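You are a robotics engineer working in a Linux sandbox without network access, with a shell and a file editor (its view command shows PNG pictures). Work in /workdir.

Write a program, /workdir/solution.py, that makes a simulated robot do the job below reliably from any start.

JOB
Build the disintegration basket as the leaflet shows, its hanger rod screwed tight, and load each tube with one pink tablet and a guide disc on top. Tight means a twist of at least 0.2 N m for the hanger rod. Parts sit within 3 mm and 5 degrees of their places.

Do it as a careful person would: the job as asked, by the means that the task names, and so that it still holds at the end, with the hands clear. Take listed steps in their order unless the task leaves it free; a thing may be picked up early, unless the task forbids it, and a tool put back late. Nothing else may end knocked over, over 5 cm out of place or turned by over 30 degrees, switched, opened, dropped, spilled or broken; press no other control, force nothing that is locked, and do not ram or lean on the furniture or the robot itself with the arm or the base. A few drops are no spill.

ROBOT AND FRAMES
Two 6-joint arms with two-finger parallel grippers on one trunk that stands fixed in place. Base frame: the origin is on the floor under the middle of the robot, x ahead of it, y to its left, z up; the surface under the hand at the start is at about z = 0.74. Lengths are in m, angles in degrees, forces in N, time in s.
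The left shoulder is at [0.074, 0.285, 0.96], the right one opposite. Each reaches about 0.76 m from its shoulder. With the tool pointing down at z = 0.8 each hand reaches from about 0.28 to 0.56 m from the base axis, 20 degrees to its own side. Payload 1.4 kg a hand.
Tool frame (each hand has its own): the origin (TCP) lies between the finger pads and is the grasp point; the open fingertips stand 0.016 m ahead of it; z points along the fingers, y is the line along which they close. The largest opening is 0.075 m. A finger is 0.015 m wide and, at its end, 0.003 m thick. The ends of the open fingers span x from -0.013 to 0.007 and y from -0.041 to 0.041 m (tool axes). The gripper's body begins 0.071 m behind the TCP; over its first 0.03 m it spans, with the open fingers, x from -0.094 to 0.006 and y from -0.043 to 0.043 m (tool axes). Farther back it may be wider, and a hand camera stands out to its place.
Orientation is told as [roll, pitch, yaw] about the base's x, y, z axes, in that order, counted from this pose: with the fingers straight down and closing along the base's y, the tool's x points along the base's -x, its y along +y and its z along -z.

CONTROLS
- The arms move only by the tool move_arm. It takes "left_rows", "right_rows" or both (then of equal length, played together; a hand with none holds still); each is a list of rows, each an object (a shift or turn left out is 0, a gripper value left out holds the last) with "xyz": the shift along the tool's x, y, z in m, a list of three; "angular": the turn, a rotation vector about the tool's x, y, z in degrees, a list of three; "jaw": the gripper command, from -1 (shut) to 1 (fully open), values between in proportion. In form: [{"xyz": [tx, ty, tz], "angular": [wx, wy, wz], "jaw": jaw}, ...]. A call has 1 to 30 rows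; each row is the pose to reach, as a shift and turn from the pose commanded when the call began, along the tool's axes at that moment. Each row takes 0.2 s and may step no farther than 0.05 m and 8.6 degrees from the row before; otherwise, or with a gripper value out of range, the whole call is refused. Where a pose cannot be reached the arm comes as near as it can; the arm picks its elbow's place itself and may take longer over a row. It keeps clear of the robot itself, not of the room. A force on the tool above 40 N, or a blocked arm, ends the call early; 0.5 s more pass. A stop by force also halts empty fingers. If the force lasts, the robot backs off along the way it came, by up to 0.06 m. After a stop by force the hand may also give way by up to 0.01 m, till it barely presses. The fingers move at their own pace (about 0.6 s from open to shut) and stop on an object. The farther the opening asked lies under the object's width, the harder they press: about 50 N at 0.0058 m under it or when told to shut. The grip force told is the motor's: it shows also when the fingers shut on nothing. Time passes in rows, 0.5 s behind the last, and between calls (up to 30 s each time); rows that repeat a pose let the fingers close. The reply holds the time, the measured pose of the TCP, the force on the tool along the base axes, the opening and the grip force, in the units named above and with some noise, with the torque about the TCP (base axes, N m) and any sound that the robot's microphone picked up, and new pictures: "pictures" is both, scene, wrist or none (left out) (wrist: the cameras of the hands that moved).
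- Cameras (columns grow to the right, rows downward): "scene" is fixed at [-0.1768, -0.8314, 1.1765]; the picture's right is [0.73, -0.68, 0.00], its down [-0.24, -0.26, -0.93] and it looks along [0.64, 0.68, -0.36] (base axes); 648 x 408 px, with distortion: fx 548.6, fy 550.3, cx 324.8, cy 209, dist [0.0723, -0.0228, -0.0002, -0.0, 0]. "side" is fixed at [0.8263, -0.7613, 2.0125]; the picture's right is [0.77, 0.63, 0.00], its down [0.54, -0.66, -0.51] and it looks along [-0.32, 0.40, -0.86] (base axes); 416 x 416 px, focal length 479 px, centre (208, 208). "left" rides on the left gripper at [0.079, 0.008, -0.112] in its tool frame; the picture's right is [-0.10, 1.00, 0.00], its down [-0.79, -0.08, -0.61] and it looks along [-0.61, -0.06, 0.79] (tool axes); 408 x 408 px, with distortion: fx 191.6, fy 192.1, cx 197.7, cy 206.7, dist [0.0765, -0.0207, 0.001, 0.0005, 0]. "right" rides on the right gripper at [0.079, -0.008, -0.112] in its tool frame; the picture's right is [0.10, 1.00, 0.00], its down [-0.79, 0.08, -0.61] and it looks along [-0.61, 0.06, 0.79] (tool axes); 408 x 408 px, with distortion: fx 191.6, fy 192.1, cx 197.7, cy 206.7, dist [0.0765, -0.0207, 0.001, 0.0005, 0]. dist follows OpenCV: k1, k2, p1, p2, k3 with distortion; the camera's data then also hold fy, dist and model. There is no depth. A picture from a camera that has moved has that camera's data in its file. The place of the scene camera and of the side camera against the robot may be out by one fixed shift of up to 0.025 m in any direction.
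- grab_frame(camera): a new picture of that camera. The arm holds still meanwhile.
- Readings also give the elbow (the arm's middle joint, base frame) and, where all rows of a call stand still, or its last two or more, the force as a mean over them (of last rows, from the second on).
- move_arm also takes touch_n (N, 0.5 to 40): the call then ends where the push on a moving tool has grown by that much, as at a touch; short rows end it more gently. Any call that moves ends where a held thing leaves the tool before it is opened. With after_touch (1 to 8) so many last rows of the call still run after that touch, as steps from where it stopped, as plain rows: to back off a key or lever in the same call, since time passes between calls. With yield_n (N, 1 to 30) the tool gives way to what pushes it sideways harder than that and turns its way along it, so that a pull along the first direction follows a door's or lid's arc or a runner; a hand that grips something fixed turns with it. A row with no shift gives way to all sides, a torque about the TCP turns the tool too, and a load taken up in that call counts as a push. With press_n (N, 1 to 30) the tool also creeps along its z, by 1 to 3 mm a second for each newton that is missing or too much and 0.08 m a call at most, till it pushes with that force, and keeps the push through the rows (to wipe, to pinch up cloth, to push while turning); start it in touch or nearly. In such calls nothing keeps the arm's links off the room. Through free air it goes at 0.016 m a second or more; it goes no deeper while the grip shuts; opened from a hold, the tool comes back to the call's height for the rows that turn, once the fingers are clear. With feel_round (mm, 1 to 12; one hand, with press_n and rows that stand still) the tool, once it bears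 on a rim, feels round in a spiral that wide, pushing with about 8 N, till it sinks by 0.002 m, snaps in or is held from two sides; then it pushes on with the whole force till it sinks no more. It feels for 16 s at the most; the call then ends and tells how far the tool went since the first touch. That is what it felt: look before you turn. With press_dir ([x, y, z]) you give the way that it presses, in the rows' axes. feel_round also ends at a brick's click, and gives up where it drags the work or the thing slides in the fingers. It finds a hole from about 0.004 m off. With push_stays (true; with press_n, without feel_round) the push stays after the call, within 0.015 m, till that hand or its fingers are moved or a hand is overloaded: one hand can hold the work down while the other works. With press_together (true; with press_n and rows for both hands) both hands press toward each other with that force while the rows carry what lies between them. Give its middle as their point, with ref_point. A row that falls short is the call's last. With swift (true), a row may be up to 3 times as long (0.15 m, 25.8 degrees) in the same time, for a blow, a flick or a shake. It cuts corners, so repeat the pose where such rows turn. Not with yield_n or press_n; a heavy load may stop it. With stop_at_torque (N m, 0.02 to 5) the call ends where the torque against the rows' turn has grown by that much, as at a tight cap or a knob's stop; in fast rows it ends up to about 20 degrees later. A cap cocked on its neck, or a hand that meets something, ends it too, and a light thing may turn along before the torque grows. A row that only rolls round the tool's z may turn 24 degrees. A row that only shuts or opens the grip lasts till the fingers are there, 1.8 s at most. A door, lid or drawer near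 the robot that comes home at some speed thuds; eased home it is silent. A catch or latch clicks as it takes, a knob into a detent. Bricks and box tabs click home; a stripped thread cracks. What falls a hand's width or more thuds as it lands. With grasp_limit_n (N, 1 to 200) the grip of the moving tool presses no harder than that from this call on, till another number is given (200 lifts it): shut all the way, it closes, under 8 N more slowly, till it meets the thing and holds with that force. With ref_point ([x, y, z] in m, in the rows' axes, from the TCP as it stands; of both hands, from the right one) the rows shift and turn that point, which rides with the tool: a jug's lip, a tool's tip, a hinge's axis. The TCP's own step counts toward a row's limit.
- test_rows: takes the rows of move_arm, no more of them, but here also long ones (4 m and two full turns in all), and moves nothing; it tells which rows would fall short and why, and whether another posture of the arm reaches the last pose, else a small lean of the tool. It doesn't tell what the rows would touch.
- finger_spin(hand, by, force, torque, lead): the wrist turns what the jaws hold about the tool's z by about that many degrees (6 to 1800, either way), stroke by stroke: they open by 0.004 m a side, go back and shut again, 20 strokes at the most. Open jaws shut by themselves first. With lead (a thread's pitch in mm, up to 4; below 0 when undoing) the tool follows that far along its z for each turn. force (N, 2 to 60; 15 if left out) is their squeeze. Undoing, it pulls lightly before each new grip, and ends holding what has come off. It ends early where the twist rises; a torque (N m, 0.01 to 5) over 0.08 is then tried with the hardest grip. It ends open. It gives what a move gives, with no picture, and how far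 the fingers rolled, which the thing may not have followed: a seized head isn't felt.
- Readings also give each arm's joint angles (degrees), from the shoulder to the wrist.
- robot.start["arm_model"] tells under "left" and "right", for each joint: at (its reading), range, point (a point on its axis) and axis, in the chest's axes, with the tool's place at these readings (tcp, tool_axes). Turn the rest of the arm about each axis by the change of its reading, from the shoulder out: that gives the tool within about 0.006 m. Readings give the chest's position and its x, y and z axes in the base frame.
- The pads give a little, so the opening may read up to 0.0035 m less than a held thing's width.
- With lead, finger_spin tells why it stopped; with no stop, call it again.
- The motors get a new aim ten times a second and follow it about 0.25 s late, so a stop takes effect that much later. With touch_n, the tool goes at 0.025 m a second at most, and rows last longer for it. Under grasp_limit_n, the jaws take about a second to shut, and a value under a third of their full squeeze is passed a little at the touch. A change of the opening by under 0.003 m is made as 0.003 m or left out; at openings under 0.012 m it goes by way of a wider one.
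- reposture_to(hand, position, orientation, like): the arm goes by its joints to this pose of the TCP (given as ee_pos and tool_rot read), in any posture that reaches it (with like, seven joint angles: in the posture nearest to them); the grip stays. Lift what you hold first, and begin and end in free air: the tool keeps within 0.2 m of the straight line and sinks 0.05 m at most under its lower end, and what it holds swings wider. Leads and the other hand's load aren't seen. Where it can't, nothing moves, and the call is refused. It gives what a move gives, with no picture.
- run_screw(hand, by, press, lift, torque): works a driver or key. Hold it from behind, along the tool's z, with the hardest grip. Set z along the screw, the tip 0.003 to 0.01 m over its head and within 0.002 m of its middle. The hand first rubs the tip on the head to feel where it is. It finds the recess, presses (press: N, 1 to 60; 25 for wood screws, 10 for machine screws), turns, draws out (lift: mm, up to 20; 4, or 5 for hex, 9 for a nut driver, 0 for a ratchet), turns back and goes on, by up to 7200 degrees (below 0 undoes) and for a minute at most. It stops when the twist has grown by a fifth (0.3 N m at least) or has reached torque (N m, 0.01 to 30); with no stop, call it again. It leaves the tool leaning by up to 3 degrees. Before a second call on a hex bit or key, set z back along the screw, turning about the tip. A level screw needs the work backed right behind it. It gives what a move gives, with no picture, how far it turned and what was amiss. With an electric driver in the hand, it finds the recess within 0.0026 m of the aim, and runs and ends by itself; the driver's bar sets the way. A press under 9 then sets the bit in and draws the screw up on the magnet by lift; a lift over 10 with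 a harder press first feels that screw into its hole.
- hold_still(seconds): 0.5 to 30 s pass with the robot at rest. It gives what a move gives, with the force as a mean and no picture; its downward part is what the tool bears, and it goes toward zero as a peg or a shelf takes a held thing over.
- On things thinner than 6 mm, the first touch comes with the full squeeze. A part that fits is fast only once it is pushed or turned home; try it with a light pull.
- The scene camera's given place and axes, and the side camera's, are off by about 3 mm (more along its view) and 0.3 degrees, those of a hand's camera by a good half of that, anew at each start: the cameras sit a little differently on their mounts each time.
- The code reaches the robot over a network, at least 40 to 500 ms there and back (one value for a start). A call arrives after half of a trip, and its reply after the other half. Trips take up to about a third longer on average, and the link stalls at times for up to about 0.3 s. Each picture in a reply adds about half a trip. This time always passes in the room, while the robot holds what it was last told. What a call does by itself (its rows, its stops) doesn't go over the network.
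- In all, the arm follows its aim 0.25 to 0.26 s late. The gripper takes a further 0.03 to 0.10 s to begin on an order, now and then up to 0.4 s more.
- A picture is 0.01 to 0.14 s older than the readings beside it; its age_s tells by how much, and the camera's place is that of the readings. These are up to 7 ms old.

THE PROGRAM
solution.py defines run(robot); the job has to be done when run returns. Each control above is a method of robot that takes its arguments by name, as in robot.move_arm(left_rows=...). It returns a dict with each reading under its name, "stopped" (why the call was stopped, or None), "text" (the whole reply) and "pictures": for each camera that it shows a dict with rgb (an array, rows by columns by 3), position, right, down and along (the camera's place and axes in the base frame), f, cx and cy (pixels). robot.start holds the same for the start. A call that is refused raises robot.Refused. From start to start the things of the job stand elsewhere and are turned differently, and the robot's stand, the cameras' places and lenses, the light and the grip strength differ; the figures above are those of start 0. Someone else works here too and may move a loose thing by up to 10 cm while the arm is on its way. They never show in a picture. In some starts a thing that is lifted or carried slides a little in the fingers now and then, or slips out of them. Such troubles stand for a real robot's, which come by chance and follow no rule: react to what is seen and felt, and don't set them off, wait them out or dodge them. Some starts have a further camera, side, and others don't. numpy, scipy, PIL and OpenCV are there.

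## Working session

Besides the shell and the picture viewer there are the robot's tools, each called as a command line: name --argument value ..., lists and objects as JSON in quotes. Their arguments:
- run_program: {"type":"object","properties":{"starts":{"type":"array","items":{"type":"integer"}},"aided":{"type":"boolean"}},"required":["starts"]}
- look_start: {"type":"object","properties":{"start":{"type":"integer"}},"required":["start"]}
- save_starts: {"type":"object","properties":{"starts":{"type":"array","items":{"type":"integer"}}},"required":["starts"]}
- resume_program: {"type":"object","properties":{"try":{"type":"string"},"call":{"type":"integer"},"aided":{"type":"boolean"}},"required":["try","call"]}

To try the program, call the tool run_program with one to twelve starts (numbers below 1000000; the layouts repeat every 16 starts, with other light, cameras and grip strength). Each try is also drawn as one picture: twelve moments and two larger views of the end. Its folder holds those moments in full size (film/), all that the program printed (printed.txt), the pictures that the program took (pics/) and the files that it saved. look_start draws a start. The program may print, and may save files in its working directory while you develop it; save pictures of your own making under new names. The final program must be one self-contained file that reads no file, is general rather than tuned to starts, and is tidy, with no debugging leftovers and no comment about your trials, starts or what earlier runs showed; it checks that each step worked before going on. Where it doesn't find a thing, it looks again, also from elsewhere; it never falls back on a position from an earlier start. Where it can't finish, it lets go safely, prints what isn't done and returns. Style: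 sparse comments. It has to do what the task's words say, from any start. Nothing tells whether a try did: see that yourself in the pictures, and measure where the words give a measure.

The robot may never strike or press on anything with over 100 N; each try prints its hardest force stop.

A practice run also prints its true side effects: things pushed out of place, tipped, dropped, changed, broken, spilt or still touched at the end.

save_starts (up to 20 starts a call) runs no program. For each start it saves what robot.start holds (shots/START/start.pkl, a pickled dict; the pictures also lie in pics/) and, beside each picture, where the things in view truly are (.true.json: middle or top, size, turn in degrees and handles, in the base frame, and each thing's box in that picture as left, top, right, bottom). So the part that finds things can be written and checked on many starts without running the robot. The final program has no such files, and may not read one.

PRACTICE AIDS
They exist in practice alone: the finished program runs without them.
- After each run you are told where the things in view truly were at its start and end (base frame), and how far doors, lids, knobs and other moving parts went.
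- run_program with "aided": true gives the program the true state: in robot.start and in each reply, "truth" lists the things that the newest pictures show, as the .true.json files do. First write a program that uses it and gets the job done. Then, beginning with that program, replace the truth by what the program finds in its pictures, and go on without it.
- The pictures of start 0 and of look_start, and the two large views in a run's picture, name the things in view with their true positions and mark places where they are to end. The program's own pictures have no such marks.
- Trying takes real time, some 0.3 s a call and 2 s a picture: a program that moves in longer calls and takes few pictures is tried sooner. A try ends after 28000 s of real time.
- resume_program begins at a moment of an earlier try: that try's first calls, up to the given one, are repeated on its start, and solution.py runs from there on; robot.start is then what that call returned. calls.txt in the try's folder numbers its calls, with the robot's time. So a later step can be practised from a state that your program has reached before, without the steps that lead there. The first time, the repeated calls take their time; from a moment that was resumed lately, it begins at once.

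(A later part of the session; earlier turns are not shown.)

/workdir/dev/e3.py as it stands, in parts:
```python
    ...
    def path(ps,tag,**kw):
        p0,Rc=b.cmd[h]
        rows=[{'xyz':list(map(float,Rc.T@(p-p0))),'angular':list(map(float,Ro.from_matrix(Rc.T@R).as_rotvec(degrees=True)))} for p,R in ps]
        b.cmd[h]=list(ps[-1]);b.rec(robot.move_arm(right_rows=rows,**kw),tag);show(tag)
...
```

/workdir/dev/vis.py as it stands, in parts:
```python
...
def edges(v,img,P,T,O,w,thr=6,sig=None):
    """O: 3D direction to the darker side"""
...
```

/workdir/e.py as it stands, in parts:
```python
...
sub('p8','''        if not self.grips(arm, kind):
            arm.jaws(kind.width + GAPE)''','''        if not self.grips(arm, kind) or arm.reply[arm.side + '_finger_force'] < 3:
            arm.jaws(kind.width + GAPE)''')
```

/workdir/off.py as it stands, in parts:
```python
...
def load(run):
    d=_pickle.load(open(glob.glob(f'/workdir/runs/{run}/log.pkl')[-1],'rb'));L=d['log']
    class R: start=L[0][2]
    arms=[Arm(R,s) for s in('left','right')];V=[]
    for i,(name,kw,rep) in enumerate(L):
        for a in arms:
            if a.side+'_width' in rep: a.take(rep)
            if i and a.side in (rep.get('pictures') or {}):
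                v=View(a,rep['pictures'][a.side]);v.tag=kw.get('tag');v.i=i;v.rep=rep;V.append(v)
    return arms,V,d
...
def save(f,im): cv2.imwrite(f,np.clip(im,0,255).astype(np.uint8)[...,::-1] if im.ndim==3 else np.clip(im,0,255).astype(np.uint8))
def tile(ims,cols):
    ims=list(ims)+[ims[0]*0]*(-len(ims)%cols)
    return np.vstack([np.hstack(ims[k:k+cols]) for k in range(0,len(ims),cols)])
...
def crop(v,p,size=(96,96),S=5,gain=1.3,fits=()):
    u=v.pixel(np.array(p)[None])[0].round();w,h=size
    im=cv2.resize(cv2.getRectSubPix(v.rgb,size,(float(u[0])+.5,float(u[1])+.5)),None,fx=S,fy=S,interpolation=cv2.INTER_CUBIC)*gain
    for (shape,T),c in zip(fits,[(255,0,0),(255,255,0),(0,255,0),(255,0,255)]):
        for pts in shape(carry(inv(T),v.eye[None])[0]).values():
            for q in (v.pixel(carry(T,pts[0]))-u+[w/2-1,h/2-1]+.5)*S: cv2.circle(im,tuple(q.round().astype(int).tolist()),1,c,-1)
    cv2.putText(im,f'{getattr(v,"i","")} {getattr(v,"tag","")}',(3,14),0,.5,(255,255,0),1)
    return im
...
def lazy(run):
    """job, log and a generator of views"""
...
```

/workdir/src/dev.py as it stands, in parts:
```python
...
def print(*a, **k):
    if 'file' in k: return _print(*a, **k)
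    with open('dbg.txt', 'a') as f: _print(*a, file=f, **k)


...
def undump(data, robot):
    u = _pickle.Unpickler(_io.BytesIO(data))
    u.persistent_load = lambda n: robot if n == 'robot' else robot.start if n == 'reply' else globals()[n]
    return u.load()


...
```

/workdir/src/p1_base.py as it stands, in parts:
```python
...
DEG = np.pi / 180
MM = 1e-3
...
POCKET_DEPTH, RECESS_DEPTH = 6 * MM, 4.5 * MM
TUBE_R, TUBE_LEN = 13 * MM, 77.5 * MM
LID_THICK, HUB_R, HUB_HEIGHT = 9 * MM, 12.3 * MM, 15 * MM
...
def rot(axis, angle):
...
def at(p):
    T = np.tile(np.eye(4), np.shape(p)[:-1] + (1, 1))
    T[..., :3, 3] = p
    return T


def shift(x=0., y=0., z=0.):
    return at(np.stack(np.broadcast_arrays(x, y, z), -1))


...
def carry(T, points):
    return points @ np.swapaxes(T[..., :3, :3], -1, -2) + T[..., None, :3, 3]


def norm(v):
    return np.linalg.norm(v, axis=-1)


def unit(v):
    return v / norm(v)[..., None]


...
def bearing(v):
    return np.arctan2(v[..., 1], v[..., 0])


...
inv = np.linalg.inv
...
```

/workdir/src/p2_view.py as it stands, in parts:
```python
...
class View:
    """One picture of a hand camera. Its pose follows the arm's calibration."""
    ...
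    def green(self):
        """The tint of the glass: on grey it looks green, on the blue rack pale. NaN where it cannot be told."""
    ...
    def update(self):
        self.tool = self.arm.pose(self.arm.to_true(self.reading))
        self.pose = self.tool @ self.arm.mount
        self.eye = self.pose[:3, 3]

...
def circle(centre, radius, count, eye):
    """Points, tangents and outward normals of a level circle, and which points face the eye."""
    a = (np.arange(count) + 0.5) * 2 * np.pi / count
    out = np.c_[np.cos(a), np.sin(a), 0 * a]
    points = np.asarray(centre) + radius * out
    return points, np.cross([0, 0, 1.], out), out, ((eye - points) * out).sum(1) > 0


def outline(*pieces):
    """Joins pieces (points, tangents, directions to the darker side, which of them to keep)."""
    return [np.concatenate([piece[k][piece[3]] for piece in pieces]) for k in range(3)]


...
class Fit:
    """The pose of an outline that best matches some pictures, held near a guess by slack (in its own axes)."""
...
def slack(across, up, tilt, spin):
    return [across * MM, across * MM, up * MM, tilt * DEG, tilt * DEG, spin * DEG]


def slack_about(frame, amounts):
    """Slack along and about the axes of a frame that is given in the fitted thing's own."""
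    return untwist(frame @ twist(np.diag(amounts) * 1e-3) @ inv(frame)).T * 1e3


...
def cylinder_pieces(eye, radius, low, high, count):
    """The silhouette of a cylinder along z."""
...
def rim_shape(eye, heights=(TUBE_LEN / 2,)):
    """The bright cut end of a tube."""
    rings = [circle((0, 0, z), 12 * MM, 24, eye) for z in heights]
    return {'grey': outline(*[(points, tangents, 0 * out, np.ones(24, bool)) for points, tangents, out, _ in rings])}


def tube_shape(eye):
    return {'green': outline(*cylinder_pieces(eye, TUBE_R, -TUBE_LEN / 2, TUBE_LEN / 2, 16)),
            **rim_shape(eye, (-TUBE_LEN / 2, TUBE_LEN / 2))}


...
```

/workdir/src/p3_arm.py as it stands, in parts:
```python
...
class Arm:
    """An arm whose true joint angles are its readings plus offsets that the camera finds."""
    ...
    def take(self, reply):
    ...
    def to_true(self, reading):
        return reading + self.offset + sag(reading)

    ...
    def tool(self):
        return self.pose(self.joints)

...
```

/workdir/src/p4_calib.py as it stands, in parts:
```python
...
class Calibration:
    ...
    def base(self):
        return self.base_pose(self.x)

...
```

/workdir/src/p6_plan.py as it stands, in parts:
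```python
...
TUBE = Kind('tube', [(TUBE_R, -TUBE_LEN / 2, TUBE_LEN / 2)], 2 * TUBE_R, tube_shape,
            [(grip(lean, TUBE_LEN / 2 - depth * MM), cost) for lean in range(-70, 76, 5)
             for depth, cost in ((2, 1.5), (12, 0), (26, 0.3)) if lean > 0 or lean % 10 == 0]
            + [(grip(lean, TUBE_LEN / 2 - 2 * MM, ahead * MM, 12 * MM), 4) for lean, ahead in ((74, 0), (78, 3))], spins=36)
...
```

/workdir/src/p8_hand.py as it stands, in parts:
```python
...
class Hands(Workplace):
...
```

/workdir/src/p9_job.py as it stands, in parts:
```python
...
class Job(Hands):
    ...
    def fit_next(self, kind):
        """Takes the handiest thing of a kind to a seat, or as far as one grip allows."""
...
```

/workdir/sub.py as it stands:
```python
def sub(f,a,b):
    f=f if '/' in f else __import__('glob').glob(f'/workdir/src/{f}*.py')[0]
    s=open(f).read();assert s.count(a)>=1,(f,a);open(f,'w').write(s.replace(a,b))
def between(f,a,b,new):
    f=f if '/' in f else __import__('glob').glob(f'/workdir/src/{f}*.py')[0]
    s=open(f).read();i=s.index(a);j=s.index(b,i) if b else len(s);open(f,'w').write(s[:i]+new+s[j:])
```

```bash
cd /workdir; cat > t96.py <<'EOF'
import gc
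exec(open('off.py').read())
# held things: true place in the tool frame (readings), changes between views
for f in sorted(sum((glob.glob(f'runs/{p}*/log.pkl') for p in sys.argv[1:]),[])):
    d=_pickle.load(open(f,'rb'));L=d['log'];out=[]
    class R: start=L[0][2]
    try: arms=[Arm(R,s) for s in('left','right')]
    except Exception: continue
    prev={}
    for i,(n,kw,r) in enumerate(L):
        for a in arms:
            if a.side+'_width' in r: a.take(r)
            if a.reply[a.side+'_finger_force']<8 or a.opening<0.005: prev.pop(a.side,None);continue
            if a.side not in (r.get('pictures') or {}): continue
            T=a.tool
            c=[t for t in r.get('truth',[]) if t['name'][-4:] in('tube','disc','blet',' rod','late') and norm(np.array(t['centre'])-T[:3,3])<0.065 and abs(carry(inv(T),np.array([t['centre']]))[0,1])<0.014]
            w={'tube':.025,'disc':.0192,'blet':.011,' rod':.025,'late':.023}
            c=[t for t in c if abs(w[t['name'][-4:]]-a.opening)<.003]
            if not c: continue
            t=min(c,key=lambda t:norm(np.array(t['centre'])-T[:3,3]));p=np.array(t['centre'])-T[:3,3]
            if a.side in prev and prev[a.side][2]==t['name']:
                dp=(p-prev[a.side][0])*1e3;dt=t['tilt']-prev[a.side][1]
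                if (abs(dp[2])>2.6 or 5<abs(dt)<60) and norm(dp)<30: out.append(f"{i+d.get('first',0)}{kw.get('tag')} {t['name'][-4:]} {dp.round().astype(int).tolist()} {prev[a.side][1]}>{t['tilt']}".replace(', ',','))
            prev[a.side]=p,t['tilt'],t['name']
    if out: print(f[5:17],'; '.join(out)[:420])
    del d,L;gc.collect()
EOF
python t96.py 034 035 036 037 038 039 040 041 042 043 044
```

```text
034_start39/ 342low tube [-2,2,3] 1>8; 344gate tube [0,-8,-1] 8>2; 394low tube [-1,-3,4] 1>4; 801gate blet [1,-2,3] 7>2
035_start69/ 133low tube [1,0,3] 178>179; 322low tube [3,2,1] 0>7; 324low tube [3,1,2] 7>13; 693low tube [0,0,-3] 1>1; 1646in disc [1,-1,0] 2>8
036_start43/ 304rim tube [1,0,9] 0>0
039_start45/ 795gate disc [-2,-1,-3] 1>8; 800low disc [3,0,2] 8>1
039_start47/ 454low tube [1,-2,7] 87>96
043_start113 637low disc [1,1,-1] 2>8
043_start119 299rim tube [0,2,8] 0>0; 846low disc [1,0,0] 0>9
044_start124 166low tube [-5,-2,0] 2>10; 240low tube [1,1,3] 0>2; 377low tube [1,1,4] 179>178; 428rim tube [-3,-2,-4] 177>175; 431gate tube [-17,9,9] 175>90; 501low tube [3,-2,3] 178>178; 562low tube [-4,3,-4] 178>172; 569low tube [-2,1,-1] 172>165; 576low tube [3,-2,1] 165>173; 580low tube [-2,2,-1] 173>167
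```

```bash
cd /workdir; cat > t97.py <<'EOF'
exec(open('off.py').read())
ims=[]
for run,calls in (('044_start124',(150,152,162,166)),):
    job,gen,d=lazy(run)
    for v in gen(calls[0],calls[-1]):
        if v.i in calls or v.tag=='at':
            p=(v.tool@shift(0,0,0.035))[:3,3]
            ims.append(crop(v,p,(100,150),4,1.2))
    del d
job,gen,d=lazy('043_start114')
for v in gen(255,298):
    if v.tag in('gate','rim') : ims.append(crop(v,(v.tool@shift(0,0,0.035))[:3,3],(100,150),4,1.2))
save('v/a.png',tile(ims[:8],4))
EOF
python t97.py
```

```text
(no output)
```

View /workdir/v/a.png

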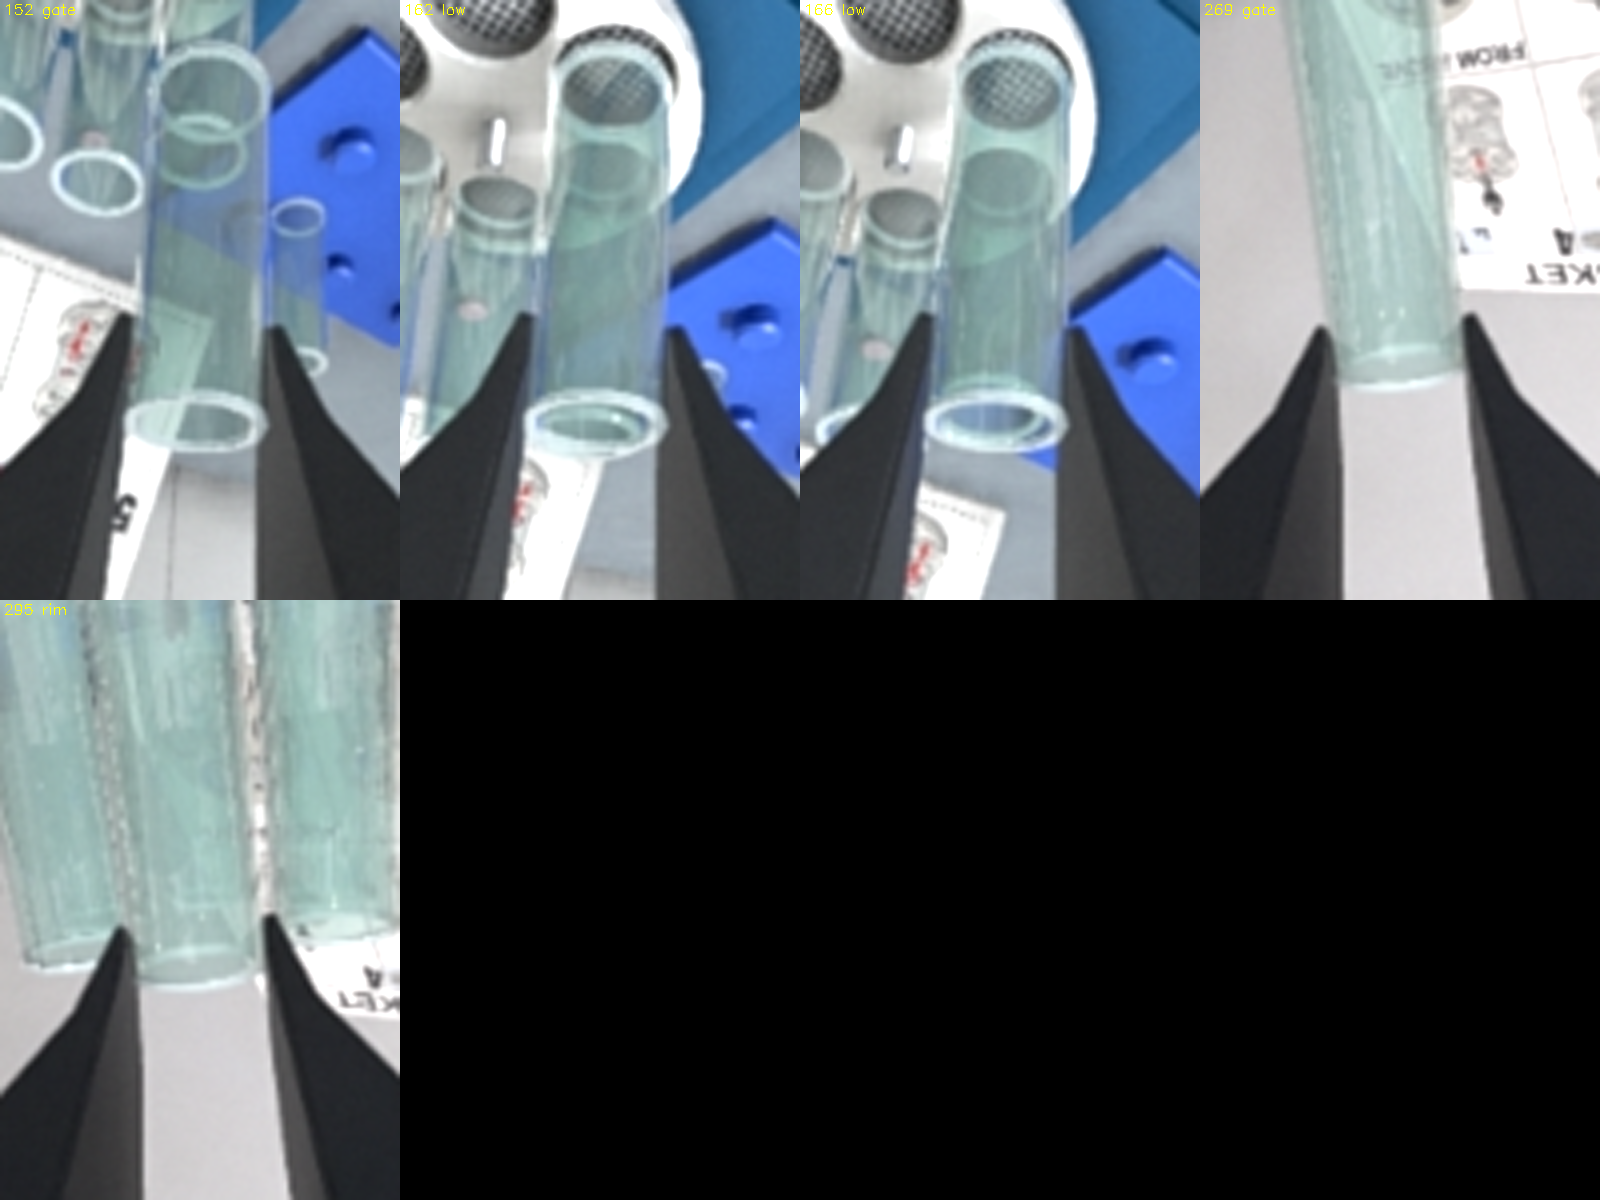

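```bash
cd /workdir; cat > t98.py <<'EOF'
exec(open('off.py').read())
ims=[]
def true_pose(v,job):
    t=min([t for t in v.rep['truth'] if t['name']=='basket tube'],key=lambda t:norm(np.array(t['centre'])-v.tool[:3,3]-[0,0,-.025]))
    return t
job,gen,d=lazy('044_start124')
V=list(gen(150,166));at_=V[0]
g=[v for v in V if v.i==152][0]
guess=at((g.tool@shift(0,0,0.009))[:3,3]-[0,0,TUBE_LEN/2-0.012])
f=Fit([g],tube_shape,guess,slack(2,2,2,0.01));hold=inv(g.tool)@f.pose
for v in V:
    if v.i not in(152,162,166): continue
    guess=v.tool@hold
    pinch = v.tool @ shift(z=0.01)
    level = at(pinch[:3, 3]) @ rot(Z, bearing(pinch[:3, 1]) - np.pi / 2)
    room = slack_about(inv(guess) @ level, [0.15*MM, 0.3 * MM, 1.2 * MM, 0.7 * DEG, 3*DEG, 0.7 * DEG])
    fit=Fit([v],tube_shape,guess,room)
    slides = [level @ shift(z=rise * MM) @ rot(Y, turn * DEG) @ inv(level) @ guess for rise in range(-24, 7, 3) for turn in (-7, 0, 7)]
    slid = max((Fit([v], tube_shape, slide, room) for slide in slides), key=lambda fit: fit.count)
    rim=lambda f:Fit([v],rim_shape,f.pose,slack(.1,.1,.01,.01),(1.5,)).quality
    print(v.i,fit.count,slid.count,(slid.place-fit.place)*1e3,rim(fit),rim(slid),[len(e.points) for e in fit.edges],[e.sought for e in fit.edges])
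    ims.append(crop(v,(v.tool@shift(0,0,0.035))[:3,3],(80,130),6,1.1,[(tube_shape,fit.pose),(tube_shape,slid.pose)]))
save('v/a.png',tile(ims,3))
EOF
python t98.py
```

```text
152 35 37 [-0.18 -0.11  0.05] 0.7333333333333333 0.7333333333333333 [6, 34] [np.int64(23), np.int64(38)]
162 38 38 [ 0.  0. -0.] 0.8666666666666667 0.8666666666666667 [10, 38] [np.int64(27), np.int64(39)]
166 43 44 [ 0.04  0.02 -0.09] 1.0 1.0 [14, 37] [np.int64(27), np.int64(38)]
```

View /workdir/v/a.png

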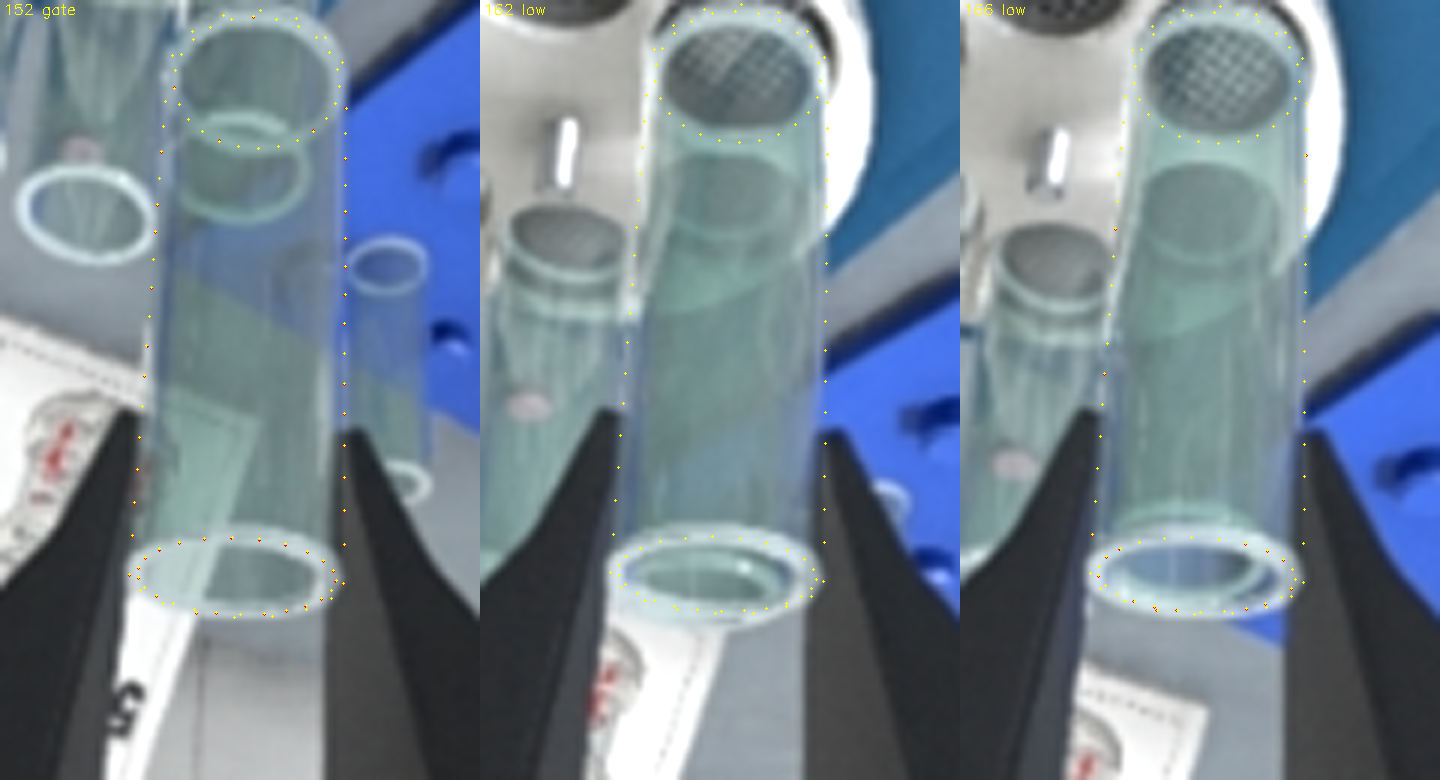

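```bash
cd /workdir; cat >> off.py <<'EOF'

class Stop(BaseException): pass
def rerun(run,call,until,d=None):
    """the job from a dumped state on a robot that repeats the logged replies"""
    d=d or _pickle.load(open(glob.glob(f'/workdir/runs/{run}*/log.pkl')[-1],'rb'));L=d['log'];first=d.get('first',0)
    class Rep:
        class Refused(Exception): pass
        start=next(L[k][2] for k in range(call-first,-1,-1) if 'time' in L[k][2]) if 'time' in L[call-first][2] else L[call-first][2]
        tag='';n=call
        def __getattr__(s,name):
            def f(**kw):
                s.n+=1
                if s.n>until or s.n-first>=len(L) or L[s.n-first][0]!=name: raise Stop
                return L[s.n-first][2]
            return f
        def dump(s,j): pass
        def setback(s): pass
        def disc(s,a): return ''
    r=Rep();r.start=dict(L[call-first][2])
    job=undump(open(glob.glob(f'/workdir/runs/{run}*/st{call}.pkl')[-1],'rb').read(),r)
    return job
EOF
cat > t99.py <<'EOF'
exec(open('off.py').read())
_p=print
def print(*a,**k):
    if not str(a[0]).startswith(('   glide','  go')): _p(*a,**k)
job=rerun('044_start124',137,166)
ims=[];orig=Hands.see_load
def sl(self,arm,v):
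    v.i=self.robot.n;guess=v.tool@arm.hold;orig(self,arm,v)
    ims.append(crop(v,(v.tool@shift(0,0,0.035))[:3,3],(80,130),6,1.1,[(tube_shape,guess),(tube_shape,v.tool@arm.hold)]))
    t=min([t for t in arm.reply.get('truth',[]) if t['name']=='basket tube'] or [None],key=lambda t:t and norm(np.array(t['centre'])-guess[:3,3]))
    print('guess',guess[:3,3]*1e3,t and t['centre'],self.base[:3,3]*1e3)
Hands.see_load=sl
try: job.fit_next(TUBE)
except Stop: pass
save('v/a.png',tile(ims,3))
EOF
python t99.py
```

```text
TUBE 1 [252.75  11.91 778.98] ('right', 3.3, True, 30, 30) call 137
  sight tube 0.68 65 [0.13 0.6  0.52] 2.7
  sight tube 0.6 58 [-0.4  -0.23 -0.31] 3.6
  tips 57.27437485465064 [0.63 0.29 0.5 ]
  width 0.0254 21.0
  slid 26 28 [0.78 0.1  1.03] [ 0.46 -1.58 -0.26]
  load [26.    0.43] [0.76 0.13 0.92] [ 0.44 -1.54 -0.24]
guess [415.1  -89.74 887.48] [0.422, -0.094, 0.888] [ 443.94 -104.72  766.  ]
  lower plate 0.9 157 [0.19 0.13 0.25] [-0.04  0.03  0.02]
  slid 23 36 [  2.96   2.5  -11.85] [-0.8  -8.76  0.37]
  load [36.    0.51] [  2.96   2.5  -11.85] [-0.8  -8.76  0.37]
guess [417.29 -89.64 808.73] [0.424, -0.095, 0.809] [ 443.94 -104.72  766.  ]
  lower plate 0.86 150 [-0.02  0.45 -0.28] [0.07 0.02 0.05]
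  slid 32 35 [  3.2    2.38 -13.05] [-0.53 -6.51  0.23]
  load [32.    0.45] [ 0.01 -0.05 -0.04] [ 0.18  0.04 -0.04]
guess [417.45 -90.15 807.46] [0.422, -0.096, 0.819] [ 443.94 -104.72  766.  ]
  lower plate 0.85 150 [ 0.57 -0.26 -0.18] [-0.05  0.06 -0.03]
```

View /workdir/v/a.png

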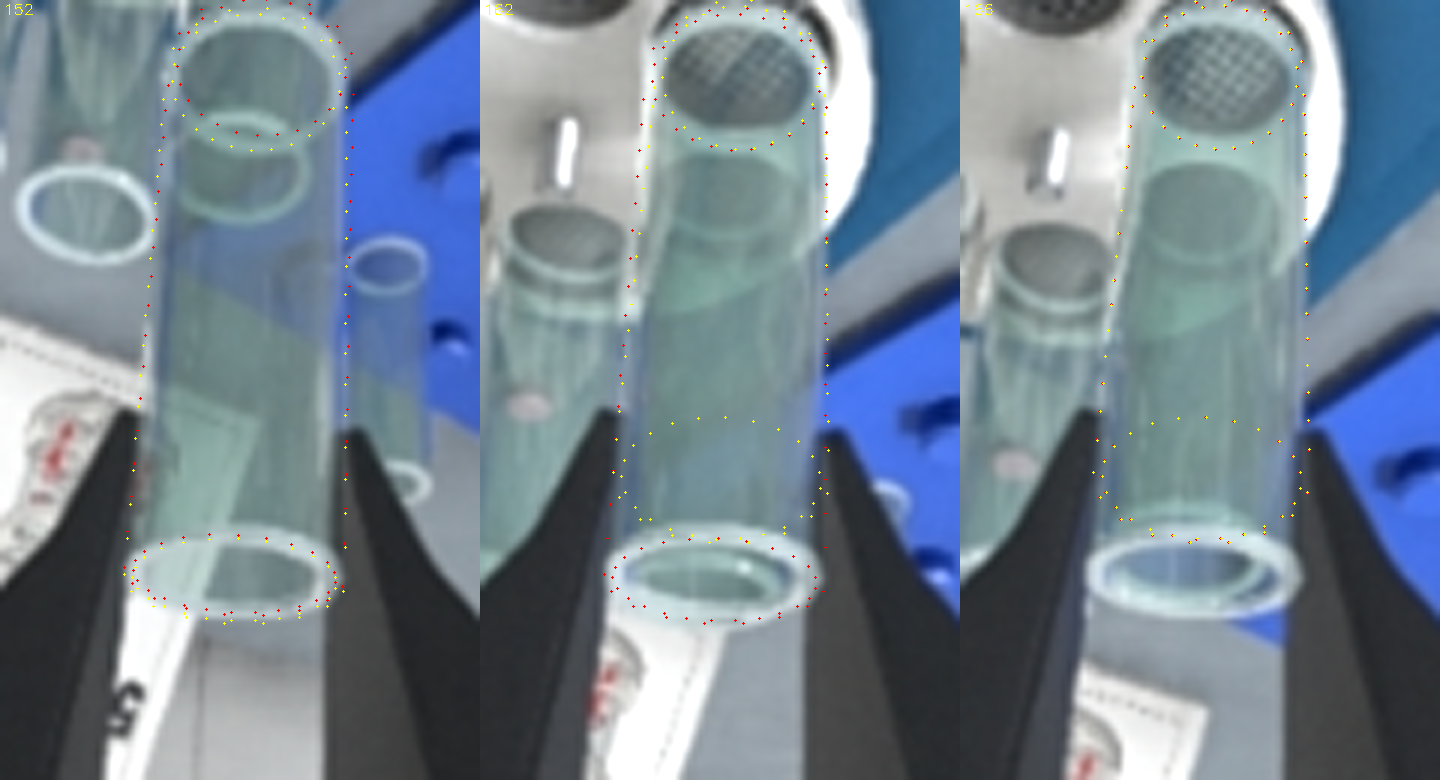

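```bash
cd /workdir; cat > t100.py <<'EOF'
import gc
exec(open('off.py').read())
_p=print
def print(*a,**k): pass
# dataset of see_load inputs for tubes
out=[]
orig=Hands.see_load
def sl(self,arm,v):
    kind=arm.held.kind;guess=v.tool@arm.hold
    orig(self,arm,v)
    if kind is TUBE:
        w=copy.copy(v);w.green;w.grey;w.arm=None
        for k in ('rgb','colour'): vars(w).pop(k,None)
        w.green=w.green.astype(np.float32)
        out.append((cur,self.robot.n,self.robot.tag,w,guess,v.tool@arm.hold,self.base.copy()))
Hands.see_load=sl
for run in sys.argv[1:]:
    for f in sorted(glob.glob(f'runs/{run}*')):
        if not os.path.exists(f+'/log.pkl'): continue
        d=_pickle.load(open(f+'/log.pkl','rb'));cur=f[5:]
        calls=[int(l.split()[-1]) for l in open(f+'/dbg.txt') if l.startswith('TUBE')]
        for c in calls[:7]:
            job=rerun(cur,c,c+70,d)
            try: job.fit_next(TUBE)
            except (Stop,Setback): pass
        _p(cur,len(out));del d;gc.collect()
_pickle.dump([(a,b,c,vars(w),*r) for a,b,c,w,*r in out],open('v/loads.pkl','wb'))
EOF
time python t100.py 043 044_start121 044_start122 044_start118 044_start123 044_start124 2>&1 | tail -12; python - <<'EOF'
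import json,glob
for f in glob.glob('/workdir/shots/*/pics/*scene.true.json')[:1]:
    print([ (t['name'],t.get('size')) for t in json.load(open(f))][:3] if isinstance(json.load(open(f)),list) else str(json.load(open(f)))[:600])
EOF
```

```text
043_start113 22
043_start114 53
043_start116 76
043_start119 102
044_start121 125
044_start122 149
044_start118 177
044_start123 203
044_start124 233
{'time_s': 0.0, 'things': [{'name': 'basket tube', 'centre': [0.599, 0.355, 0.779], 'size': [0.026, 0.026, 0.078], 'yaw': -152.0, 'tilt': 0, 'foot_top_z': [0.74, 0.817], 'box': [248, 125, 261, 157]}, {'name': 'pink test tablet', 'centre': [0.311, 0.127, 0.743], 'size': [0.012, 0.012, 0.006], 'yaw': -34.0, 'tilt': 0, 'foot_top_z': [0.74, 0.746]}, {'name': 'guide disc', 'centre': [0.381, -0.206, 0.759], 'size': [0.021, 0.021, 0.01], 'yaw': -88.0, 'tilt': 0, 'foot_top_z': [0.754, 0.763], 'box': [318, 278, 331, 290]}, {'name': 'basket tube', 'centre': [0.271, 0.078, 0.779], 'size': [0.026, 0.026, 
real	3m11.473s
user	3m7.294s
sys	0m3.097s
```

```bash
cd /workdir; cat > t101.py <<'EOF'
exec(open('off.py').read())
D=[]
for a,b,c,w,g,p,base in _pickle.load(open('v/loads.pkl','rb')):
    v=View.__new__(View);vars(v).update(w);D.append((a,b,c,v,g,p,base))
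good=[x for x in D if not(x[0].endswith('124') and x[1]>162) and not(x[0].endswith('123') and x[1]>240)]
def room_of(v,guess,depth=0.15):
    pinch = v.tool @ shift(z=0.01)
    level = at(pinch[:3, 3]) @ rot(Z, bearing(pinch[:3, 1]) - np.pi / 2)
    return level,slack_about(inv(guess) @ level, [depth*MM, 0.3 * MM, 1.2 * MM, 0.7 * DEG, 3*DEG, 0.7 * DEG])
def mk(ring,sil,inset=0,sin=0):
    def shape(eye):
        rings = [circle((0, 0, z), ring * MM, 24, eye) for z in (-TUBE_LEN/2+inset*MM,TUBE_LEN/2-inset*MM)]
        return {'green': outline(*cylinder_pieces(eye, sil*MM, -TUBE_LEN / 2+sin*MM, TUBE_LEN / 2-sin*MM, 16)),
                'grey': outline(*[(points, tangents, 0 * out, np.ones(24, bool)) for points, tangents, out, _ in rings])}
    return shape
if __name__=='__main__':
  for P in [(12,13),(11.7,13),(11.4,13),(11.1,13),(11.7,12.7),(11.7,12.4),(11.7,12.1),(11.4,12.4),(11.7,12.4,.3,0),(11.7,12.4,0,.6),(11.7,12.4,-.3,.6)]:
    sh=mk(*P);C=[];B=[]
    for a,b,c,v,g,p,base in good[::2]:
        f=Fit([v],sh,g,room_of(v,g)[1]);n=len(f.edges[0].points)
        ok=abs(f.miss)<0.7
        h=Fit([v],sh,g,room_of(v,g,3)[1]);ray=unit(g[:3,3]-v.eye)
        C.append([f.count,ok[:n].sum(),ok[n:].sum(),h.count]);B.append((h.place-g[:3,3])@ray*1e3)
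    print(P,np.mean(C,0),np.quantile(np.array(C)[:,0],.1),round(np.median(B),2),round(np.std(B),2))
EOF
python t101.py
```

```text
(12, 13) [32.75  5.81 26.94 35.18] 25.0 1.09 1.26
(11.7, 13) [33.03  5.87 27.16 35.07] 26.0 0.55 1.29
(11.4, 13) [31.9   6.18 25.72 33.45] 26.0 -0.11 1.36
(11.1, 13) [30.16  6.3  23.87 31.47] 23.3 -0.67 1.4
(11.7, 12.7) [34.37  7.15 27.21 36.02] 27.0 0.42 1.29
(11.7, 12.4) [35.38  8.28 27.1  37.04] 28.0 0.39 1.3
(11.7, 12.1) [36.61  9.62 26.99 38.14] 29.0 0.26 1.31
(11.4, 12.4) [34.32  8.48 25.84 35.84] 27.3 -0.34 1.36
(11.7, 12.4, 0.3, 0) [35.64  8.17 27.47 36.83] 28.0 -0.09 1.25
(11.7, 12.4, 0, 0.6) [35.45  8.34 27.12 37.12] 27.3 -0.01 1.43
(11.7, 12.4, -0.3, 0.6) [35.51  8.57 26.94 36.91] 27.3 0.41 1.53
```

```bash
cd /workdir; sed -i 's/^  for P in .*/  for P in eval(sys.argv[1]):/' t101.py; python t101.py "[(11.8,12.1,.3),(11.8,11.8,.3),(11.8,11.5,.3),(11.8,11.2,.3),(11.8,10.8,.3),(11.8,11.8,.6),(12,11.8,.6),(11.8,11.8,.3,.6),(11.8,11.8,.3,-.6)]"; cat t91.py
```

```text
(11.8, 12.1, 0.3) [37.06  9.53 27.53 38.32] 29.0 0.03 1.25
(11.8, 11.8, 0.3) [37.8  10.28 27.52 38.8 ] 29.0 0.05 1.25
(11.8, 11.5, 0.3) [37.94 10.66 27.28 39.47] 27.3 -0.01 1.28
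(11.8, 11.2, 0.3) [38.13 10.75 27.38 39.25] 27.3 -0.09 1.3
(11.8, 10.8, 0.3) [37.98 10.75 27.23 39.31] 26.6 -0.26 1.33
(11.8, 11.8, 0.6) [37.82 10.22 27.6  38.99] 29.0 -0.46 1.29
(12, 11.8, 0.6) [37.45 10.24 27.21 38.89] 28.0 -0.0 1.28
(11.8, 11.8, 0.3, 0.6) [37.5  10.09 27.41 38.8 ] 29.0 -0.19 1.31
(11.8, 11.8, 0.3, -0.6) [37.61 10.04 27.57 38.44] 28.3 0.08 1.24
import sys,gc
exec(open('off.py').read())
# tube finder on first surveys: merits of true tubes | ghosts
for run in sys.argv[1:]:
    job,gen,d=lazy(run);V=list(gen(0,37));n=min(int(f.split('/st')[-1][:-4]) for f in glob.glob(f'/workdir/runs/{run}*/st*.pkl'));j=state(run,n)
    V=V[:26];T=[np.array(t['centre']) for t in d['log'][0][2]['truth'] if 'tube' in t['name']]
    for r in d['log'][1:30]: T+=[np.array(t['centre']) for t in r[2].get('truth',[]) if 'tube' in t['name'] and all(norm(t['centre']-p)>.005 for p in T)]
    del d;gc.collect()
    balance_colours(V,j.base);j.failures=[]
    things=j.likeliest(TUBE,find_tubes(Plan(V,j.base,-0.27,0.36,0.64)),10)
    good=[max([round(float(t.merit),2) for t in things if norm(t.place-p)<.016] or [0]) for p in T]
    print(run,sorted(good),'|',[round(float(t.merit),2) for t in things if all(norm(t.place-p)>=.016 for p in T)],flush=True)
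    del V;gc.collect()
```

```bash
cd /workdir; cp -r src src_bak10; cat > t102.py <<'EOF'
exec(open('t101.py').read().split("if __name__")[0])
def test(sh,ring,x,g):
    a,b,c,v,_,p,base=x
    level,room=room_of(v,g);fit=Fit([v],sh,g,room)
    slides = [level @ shift(z=rise * MM) @ rot(Y, turn * DEG) @ inv(level) @ g for rise in range(-24, 7, 3) for turn in (-7, 0, 7)]
    fs=[Fit([v], sh, s, room) for s in slides]
    far=[f for f in fs if norm(carry(f.pose,np.array([[0,0,-.039],[0,0,.039]]))-carry(fit.pose,np.array([[0,0,-.039],[0,0,.039]]))).max()>.003]
    return fit,max(far,key=lambda f:f.count)
for P in ((12,13),(11.8,11.8,.3)):
    sh=mk(*P);R=[]
    for x in good[1::3]+[x for x in D if x[0].endswith('124') and x[1]==162]:
        fit,slid=test(sh,P[0],x,x[4]);R.append((slid.count/(fit.count+4),x[0][-3:],x[1],x[2],fit.count,slid.count,((slid.place-fit.place)*1e3).round().tolist()))
    print(P,R[-1]);R.sort(reverse=True)
    for r in R[:5]: print('  ',round(r[0],2),*r[1:])
EOF
python t102.py & 
cat > e.py <<'EOF'
from sub import *
sub('p1',"TUBE_R, TUBE_LEN = 13 * MM, 77.5 * MM","TUBE_R, WALL_R, TUBE_LEN = 13 * MM, 11.8 * MM, 77.5 * MM")
sub('p2','''    rings = [circle((0, 0, z), 12 * MM, 24, eye) for z in heights]''','''    rings = [circle((0, 0, 0.992 * z), WALL_R, 24, eye) for z in heights]''')
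sub('p2','''outline(*cylinder_pieces(eye, TUBE_R, -TUBE_LEN / 2''','''outline(*cylinder_pieces(eye, WALL_R, -TUBE_LEN / 2''')
EOF
sleep 5; python t91.py 042_start101 044_start124 040_start63 043_start119 > v/old.txt; python e.py; python t91.py 042_start101 044_start124 040_start63 043_start119 > v/new.txt; wait; cat v/old.txt v/new.txt
```

```text
(12, 13) (1.2962962962962963, '124', 162, 'low', 23, 35, [3.0, 2.0, -11.0])
   1.36 114 295 rim 18 30 [-9.0, 5.0, -1.0]
   1.3 124 162 low 23 35 [3.0, 2.0, -11.0]
   1.0 114 124 rim 25 29 [1.0, -3.0, -9.0]
   0.88 121 190 rim 30 30 [2.0, 2.0, 2.0]
   0.88 113 134 rim 30 30 [3.0, 2.0, -10.0]
(11.8, 11.8, 0.3) (0.8260869565217391, '124', 162, 'low', 42, 38, [-1.0, -1.0, 3.0])
   1.0 114 295 rim 27 31 [-9.0, 5.0, -1.0]
   1.0 113 134 rim 33 37 [-2.0, -2.0, 8.0]
   0.95 114 157 low 36 38 [-1.0, -1.0, 2.0]
   0.92 123 62 low 34 35 [2.0, 1.0, -3.0]
   0.88 124 134 rim 37 36 [-2.0, 1.0, 7.0]
042_start101 [0.47, 0.52, 0.58, 0.6, 0.66, 0.67] | []
044_start124 [0.44, 0.47, 0.47, 0.59, 0.61, 0.64] | []
040_start63 [0.57, 0.62, 0.62, 0.64, 0.64, 0.67] | [0.24]
043_start119 [0.5, 0.52, 0.53, 0.59, 0.61, 0.64] | [0.22]
042_start101 [0.51, 0.55, 0.6, 0.68, 0.7, 0.76] | []
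044_start124 [0.44, 0.45, 0.48, 0.61, 0.66, 0.67] | []
040_start63 [0.56, 0.64, 0.67, 0.67, 0.67, 0.68] | [0.25]
043_start119 [0.54, 0.56, 0.57, 0.6, 0.62, 0.65] | [0.22]
```

```bash
cd /workdir; cat > mk.py <<'EOF'
import pickle,sys
rows=pickle.load(open('v/rows242.pkl','rb'))
k=int(sys.argv[1])
open('solution.py','w').write(f'''
ROWS={rows[:k]!r}
def run(robot):
    r=robot.move_arm(left_rows=ROWS,pictures='both')
    print(r['time'],r['left_ee_pos'],r['left_joint angles'],r['left_wrist_force'],r['stopped'])
    print([(t['centre'],t['tilt']) for t in r['truth'] if 'tube' in t['name']])
''')
EOF
python - <<'EOF'
import pickle
exec(open('/workdir/off.py').read())
d=_pickle.load(open('/workdir/runs/044_start123/log.pkl','rb'));L=d['log']
pickle.dump(L[242][1]['left_rows'],open('/workdir/v/rows242.pkl','wb'))
print([k for k in L[242][2] if k not in L[0][2]], L[242][2]['time']-L[241][2]['time'])
EOF
sed -n '240,243p' runs/044_start123/calls.txt; python mk.py 9
```

```text
["left joints allow a turn about the tool's z of"] 4.400000000000034
240 494.2 s move_arm
241 496.2 s move_arm
242 500.6 s move_arm
243 502.5 s move_arm
```

resume_program --try "044_start123" --call 241 --aided true

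```text
start 123: the program ran to its end; ended at 499 s after 1 calls; force stops 0; side effects: db tube1 is still touched; picture: runs/045_start123/film.png
truly, at the start (base frame, m): basket tube middle [0.617, 0.264, 0.779], turned -51.0 degrees; pink test tablet middle [0.47, -0.287, 0.743], turned -146.0 degrees; guide disc middle [0.38, -0.237, 0.759], turned -83.0 degrees; basket tube middle [0.617, 0.018, 0.779], turned 155.0 degrees; pink test tablet middle [0.64, -0.048, 0.743], turned 170.0 degrees; guide disc middle [0.386, -0.283, 0.759], turned -83.0 degrees; basket tube middle [0.334, -0.024, 0.779], turned 90.0 degrees; pink test tablet middle [0.479, -0.401, 0.743], turned 19.0 degrees; guide disc middle [0.391, -0.329, 0.759], turned -83.0 degrees; basket tube middle [0.404, 0.044, 0.779], turned -82.0 degrees; pink test tablet middle [0.393, -0.095, 0.743], turned 155.0 degrees; guide disc middle [0.396, -0.375, 0.759], turned -83.0 degrees; basket tube middle [0.535, 0.05, 0.779], turned -64.0 degrees; pink test tablet middle [0.451, -0.146, 0.743], turned -105.0 degrees; guide disc middle [0.401, -0.42, 0.759], turned -83.0 degrees; basket tube middle [0.47, 0.04, 0.779], turned -76.0 degrees
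truly, at the end (base frame, m): basket tube middle [0.473, -0.045, 0.799], turned -41.0 degrees; pink test tablet middle [0.47, -0.287, 0.743], turned -146.0 degrees; guide disc middle [0.38, -0.237, 0.759], turned -83.0 degrees; basket tube middle [0.519, -0.045, 0.877], turned 135.0 degrees; pink test tablet middle [0.64, -0.048, 0.743], turned 170.0 degrees; guide disc middle [0.386, -0.283, 0.759], turned -83.0 degrees; basket tube middle [0.527, -0.075, 0.799], turned 78.0 degrees; pink test tablet middle [0.479, -0.401, 0.743], turned 19.0 degrees; guide disc middle [0.391, -0.329, 0.759], turned -83.0 degrees; basket tube middle [0.526, -0.044, 0.799], turned -44.0 degrees; pink test tablet middle [0.393, -0.095, 0.743], turned 155.0 degrees; guide disc middle [0.396, -0.375, 0.759], turned -83.0 degrees; basket tube middle [0.5, -0.09, 0.799], turned -76.0 degrees; pink test tablet middle [0.451, -0.146, 0.743], turned -105.0 degrees; guide disc middle [0.401, -0.42, 0.759], turned -83.0 degrees; basket tube middle [0.5, -0.029, 0.799], turned -77.0 degrees
498.7 [0.5313, -0.0451, 0.9349] [34.8, 48.2, 0.0, 52.4, 41.0, 81.7, -12.7] [-6.3, 5.0, -2.5] None
[([0.473, -0.045, 0.799], 0), ([0.519, -0.045, 0.877], 1), ([0.527, -0.075, 0.799], 0), ([0.526, -0.044, 0.799], 1), ([0.5, -0.09, 0.799], 0), ([0.5, -0.029, 0.799], 0)]
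```

```bash
cd /workdir; ls runs/045_start123/pics runs/045_start123/film; python - <<'EOF'
import cv2,glob,numpy as np
ims=[]
for f in sorted(glob.glob('/workdir/runs/045_start123/pics/*.png'))[-3:]:
    im=cv2.imread(f);ims.append(cv2.resize(im,None,fx=700/im.shape[0],fy=700/im.shape[0],interpolation=cv2.INTER_CUBIC));print(f)
cv2.imwrite('/workdir/v/a.png',np.hstack(ims))
EOF
```

```text
runs/045_start123/film:
00_0s.png
01_24s.png
02_47s.png
03_68s.png
04_95s.png
05_126s.png
06_190s.png
07_236s.png
08_293s.png
09_345s.png
10_432s.png
11_499s.png

runs/045_start123/pics:
283_left.json
283_left.png
283_scene.json
283_scene.png
/workdir/runs/045_start123/pics/283_left.png
/workdir/runs/045_start123/pics/283_scene.png
```

View /workdir/v/a.png

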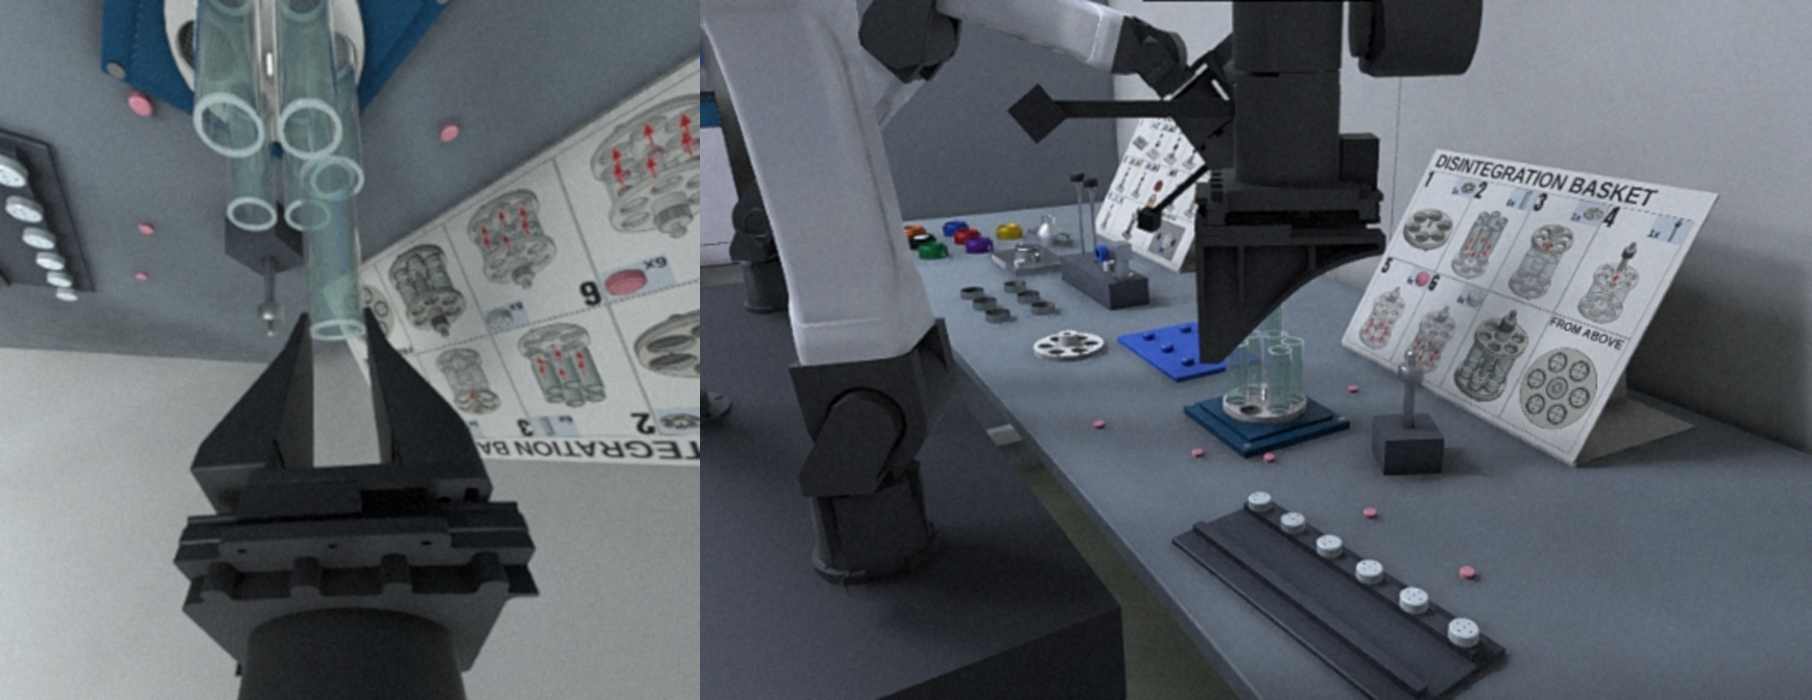

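```bash
cd /workdir; cat > t103.py <<'EOF'
exec(open('off.py').read())
job,gen,d=lazy('044_start123');V=list(gen(239,242));arm=job.arms[0]
j=json.load(open('runs/045_start123/pics/283_left.json'));j['rgb']=cv2.imread('runs/045_start123/pics/283_left.png')[...,::-1]
j=dict(j,**{k:np.array(j[k]) for k in('position','right','down','along')})
v=View(arm,j);v.i=9;V.append(v)
for v in V:
    f=Fit([v],base_shape,job.base,slack(10,10,2,2),(8,6,4,3,2))
    print(v.i,v.tool[:3,3]*1e3,arm.to_true(v.reading)/DEG,f.quality,(f.place-job.base[:3,3])*1e3)
save('v/a.png',tile([crop(v,(v.tool@shift(0,0,0.035))[:3,3],(130,230),4,1.4,[(base_shape,job.base)]) for v in V],3))
EOF
python t103.py
```

```text
239 [617.74  12.08 821.73] [-26.58  67.96  41.6   30.51   2.18   2.67] 0.7575757575757576 [ 1.96 -1.63 -1.08]
242 [473.96 -78.36 929.19] [-39.13  44.01  61.13  37.45  13.65  17.18] 0.6666666666666666 [-0.64  0.69  0.62]
9 [529.1  -60.02 944.41] [-35.2   48.47  51.84  37.49   9.67  12.39] 0.20588235294117646 [-0.43  3.68  3.23]
```

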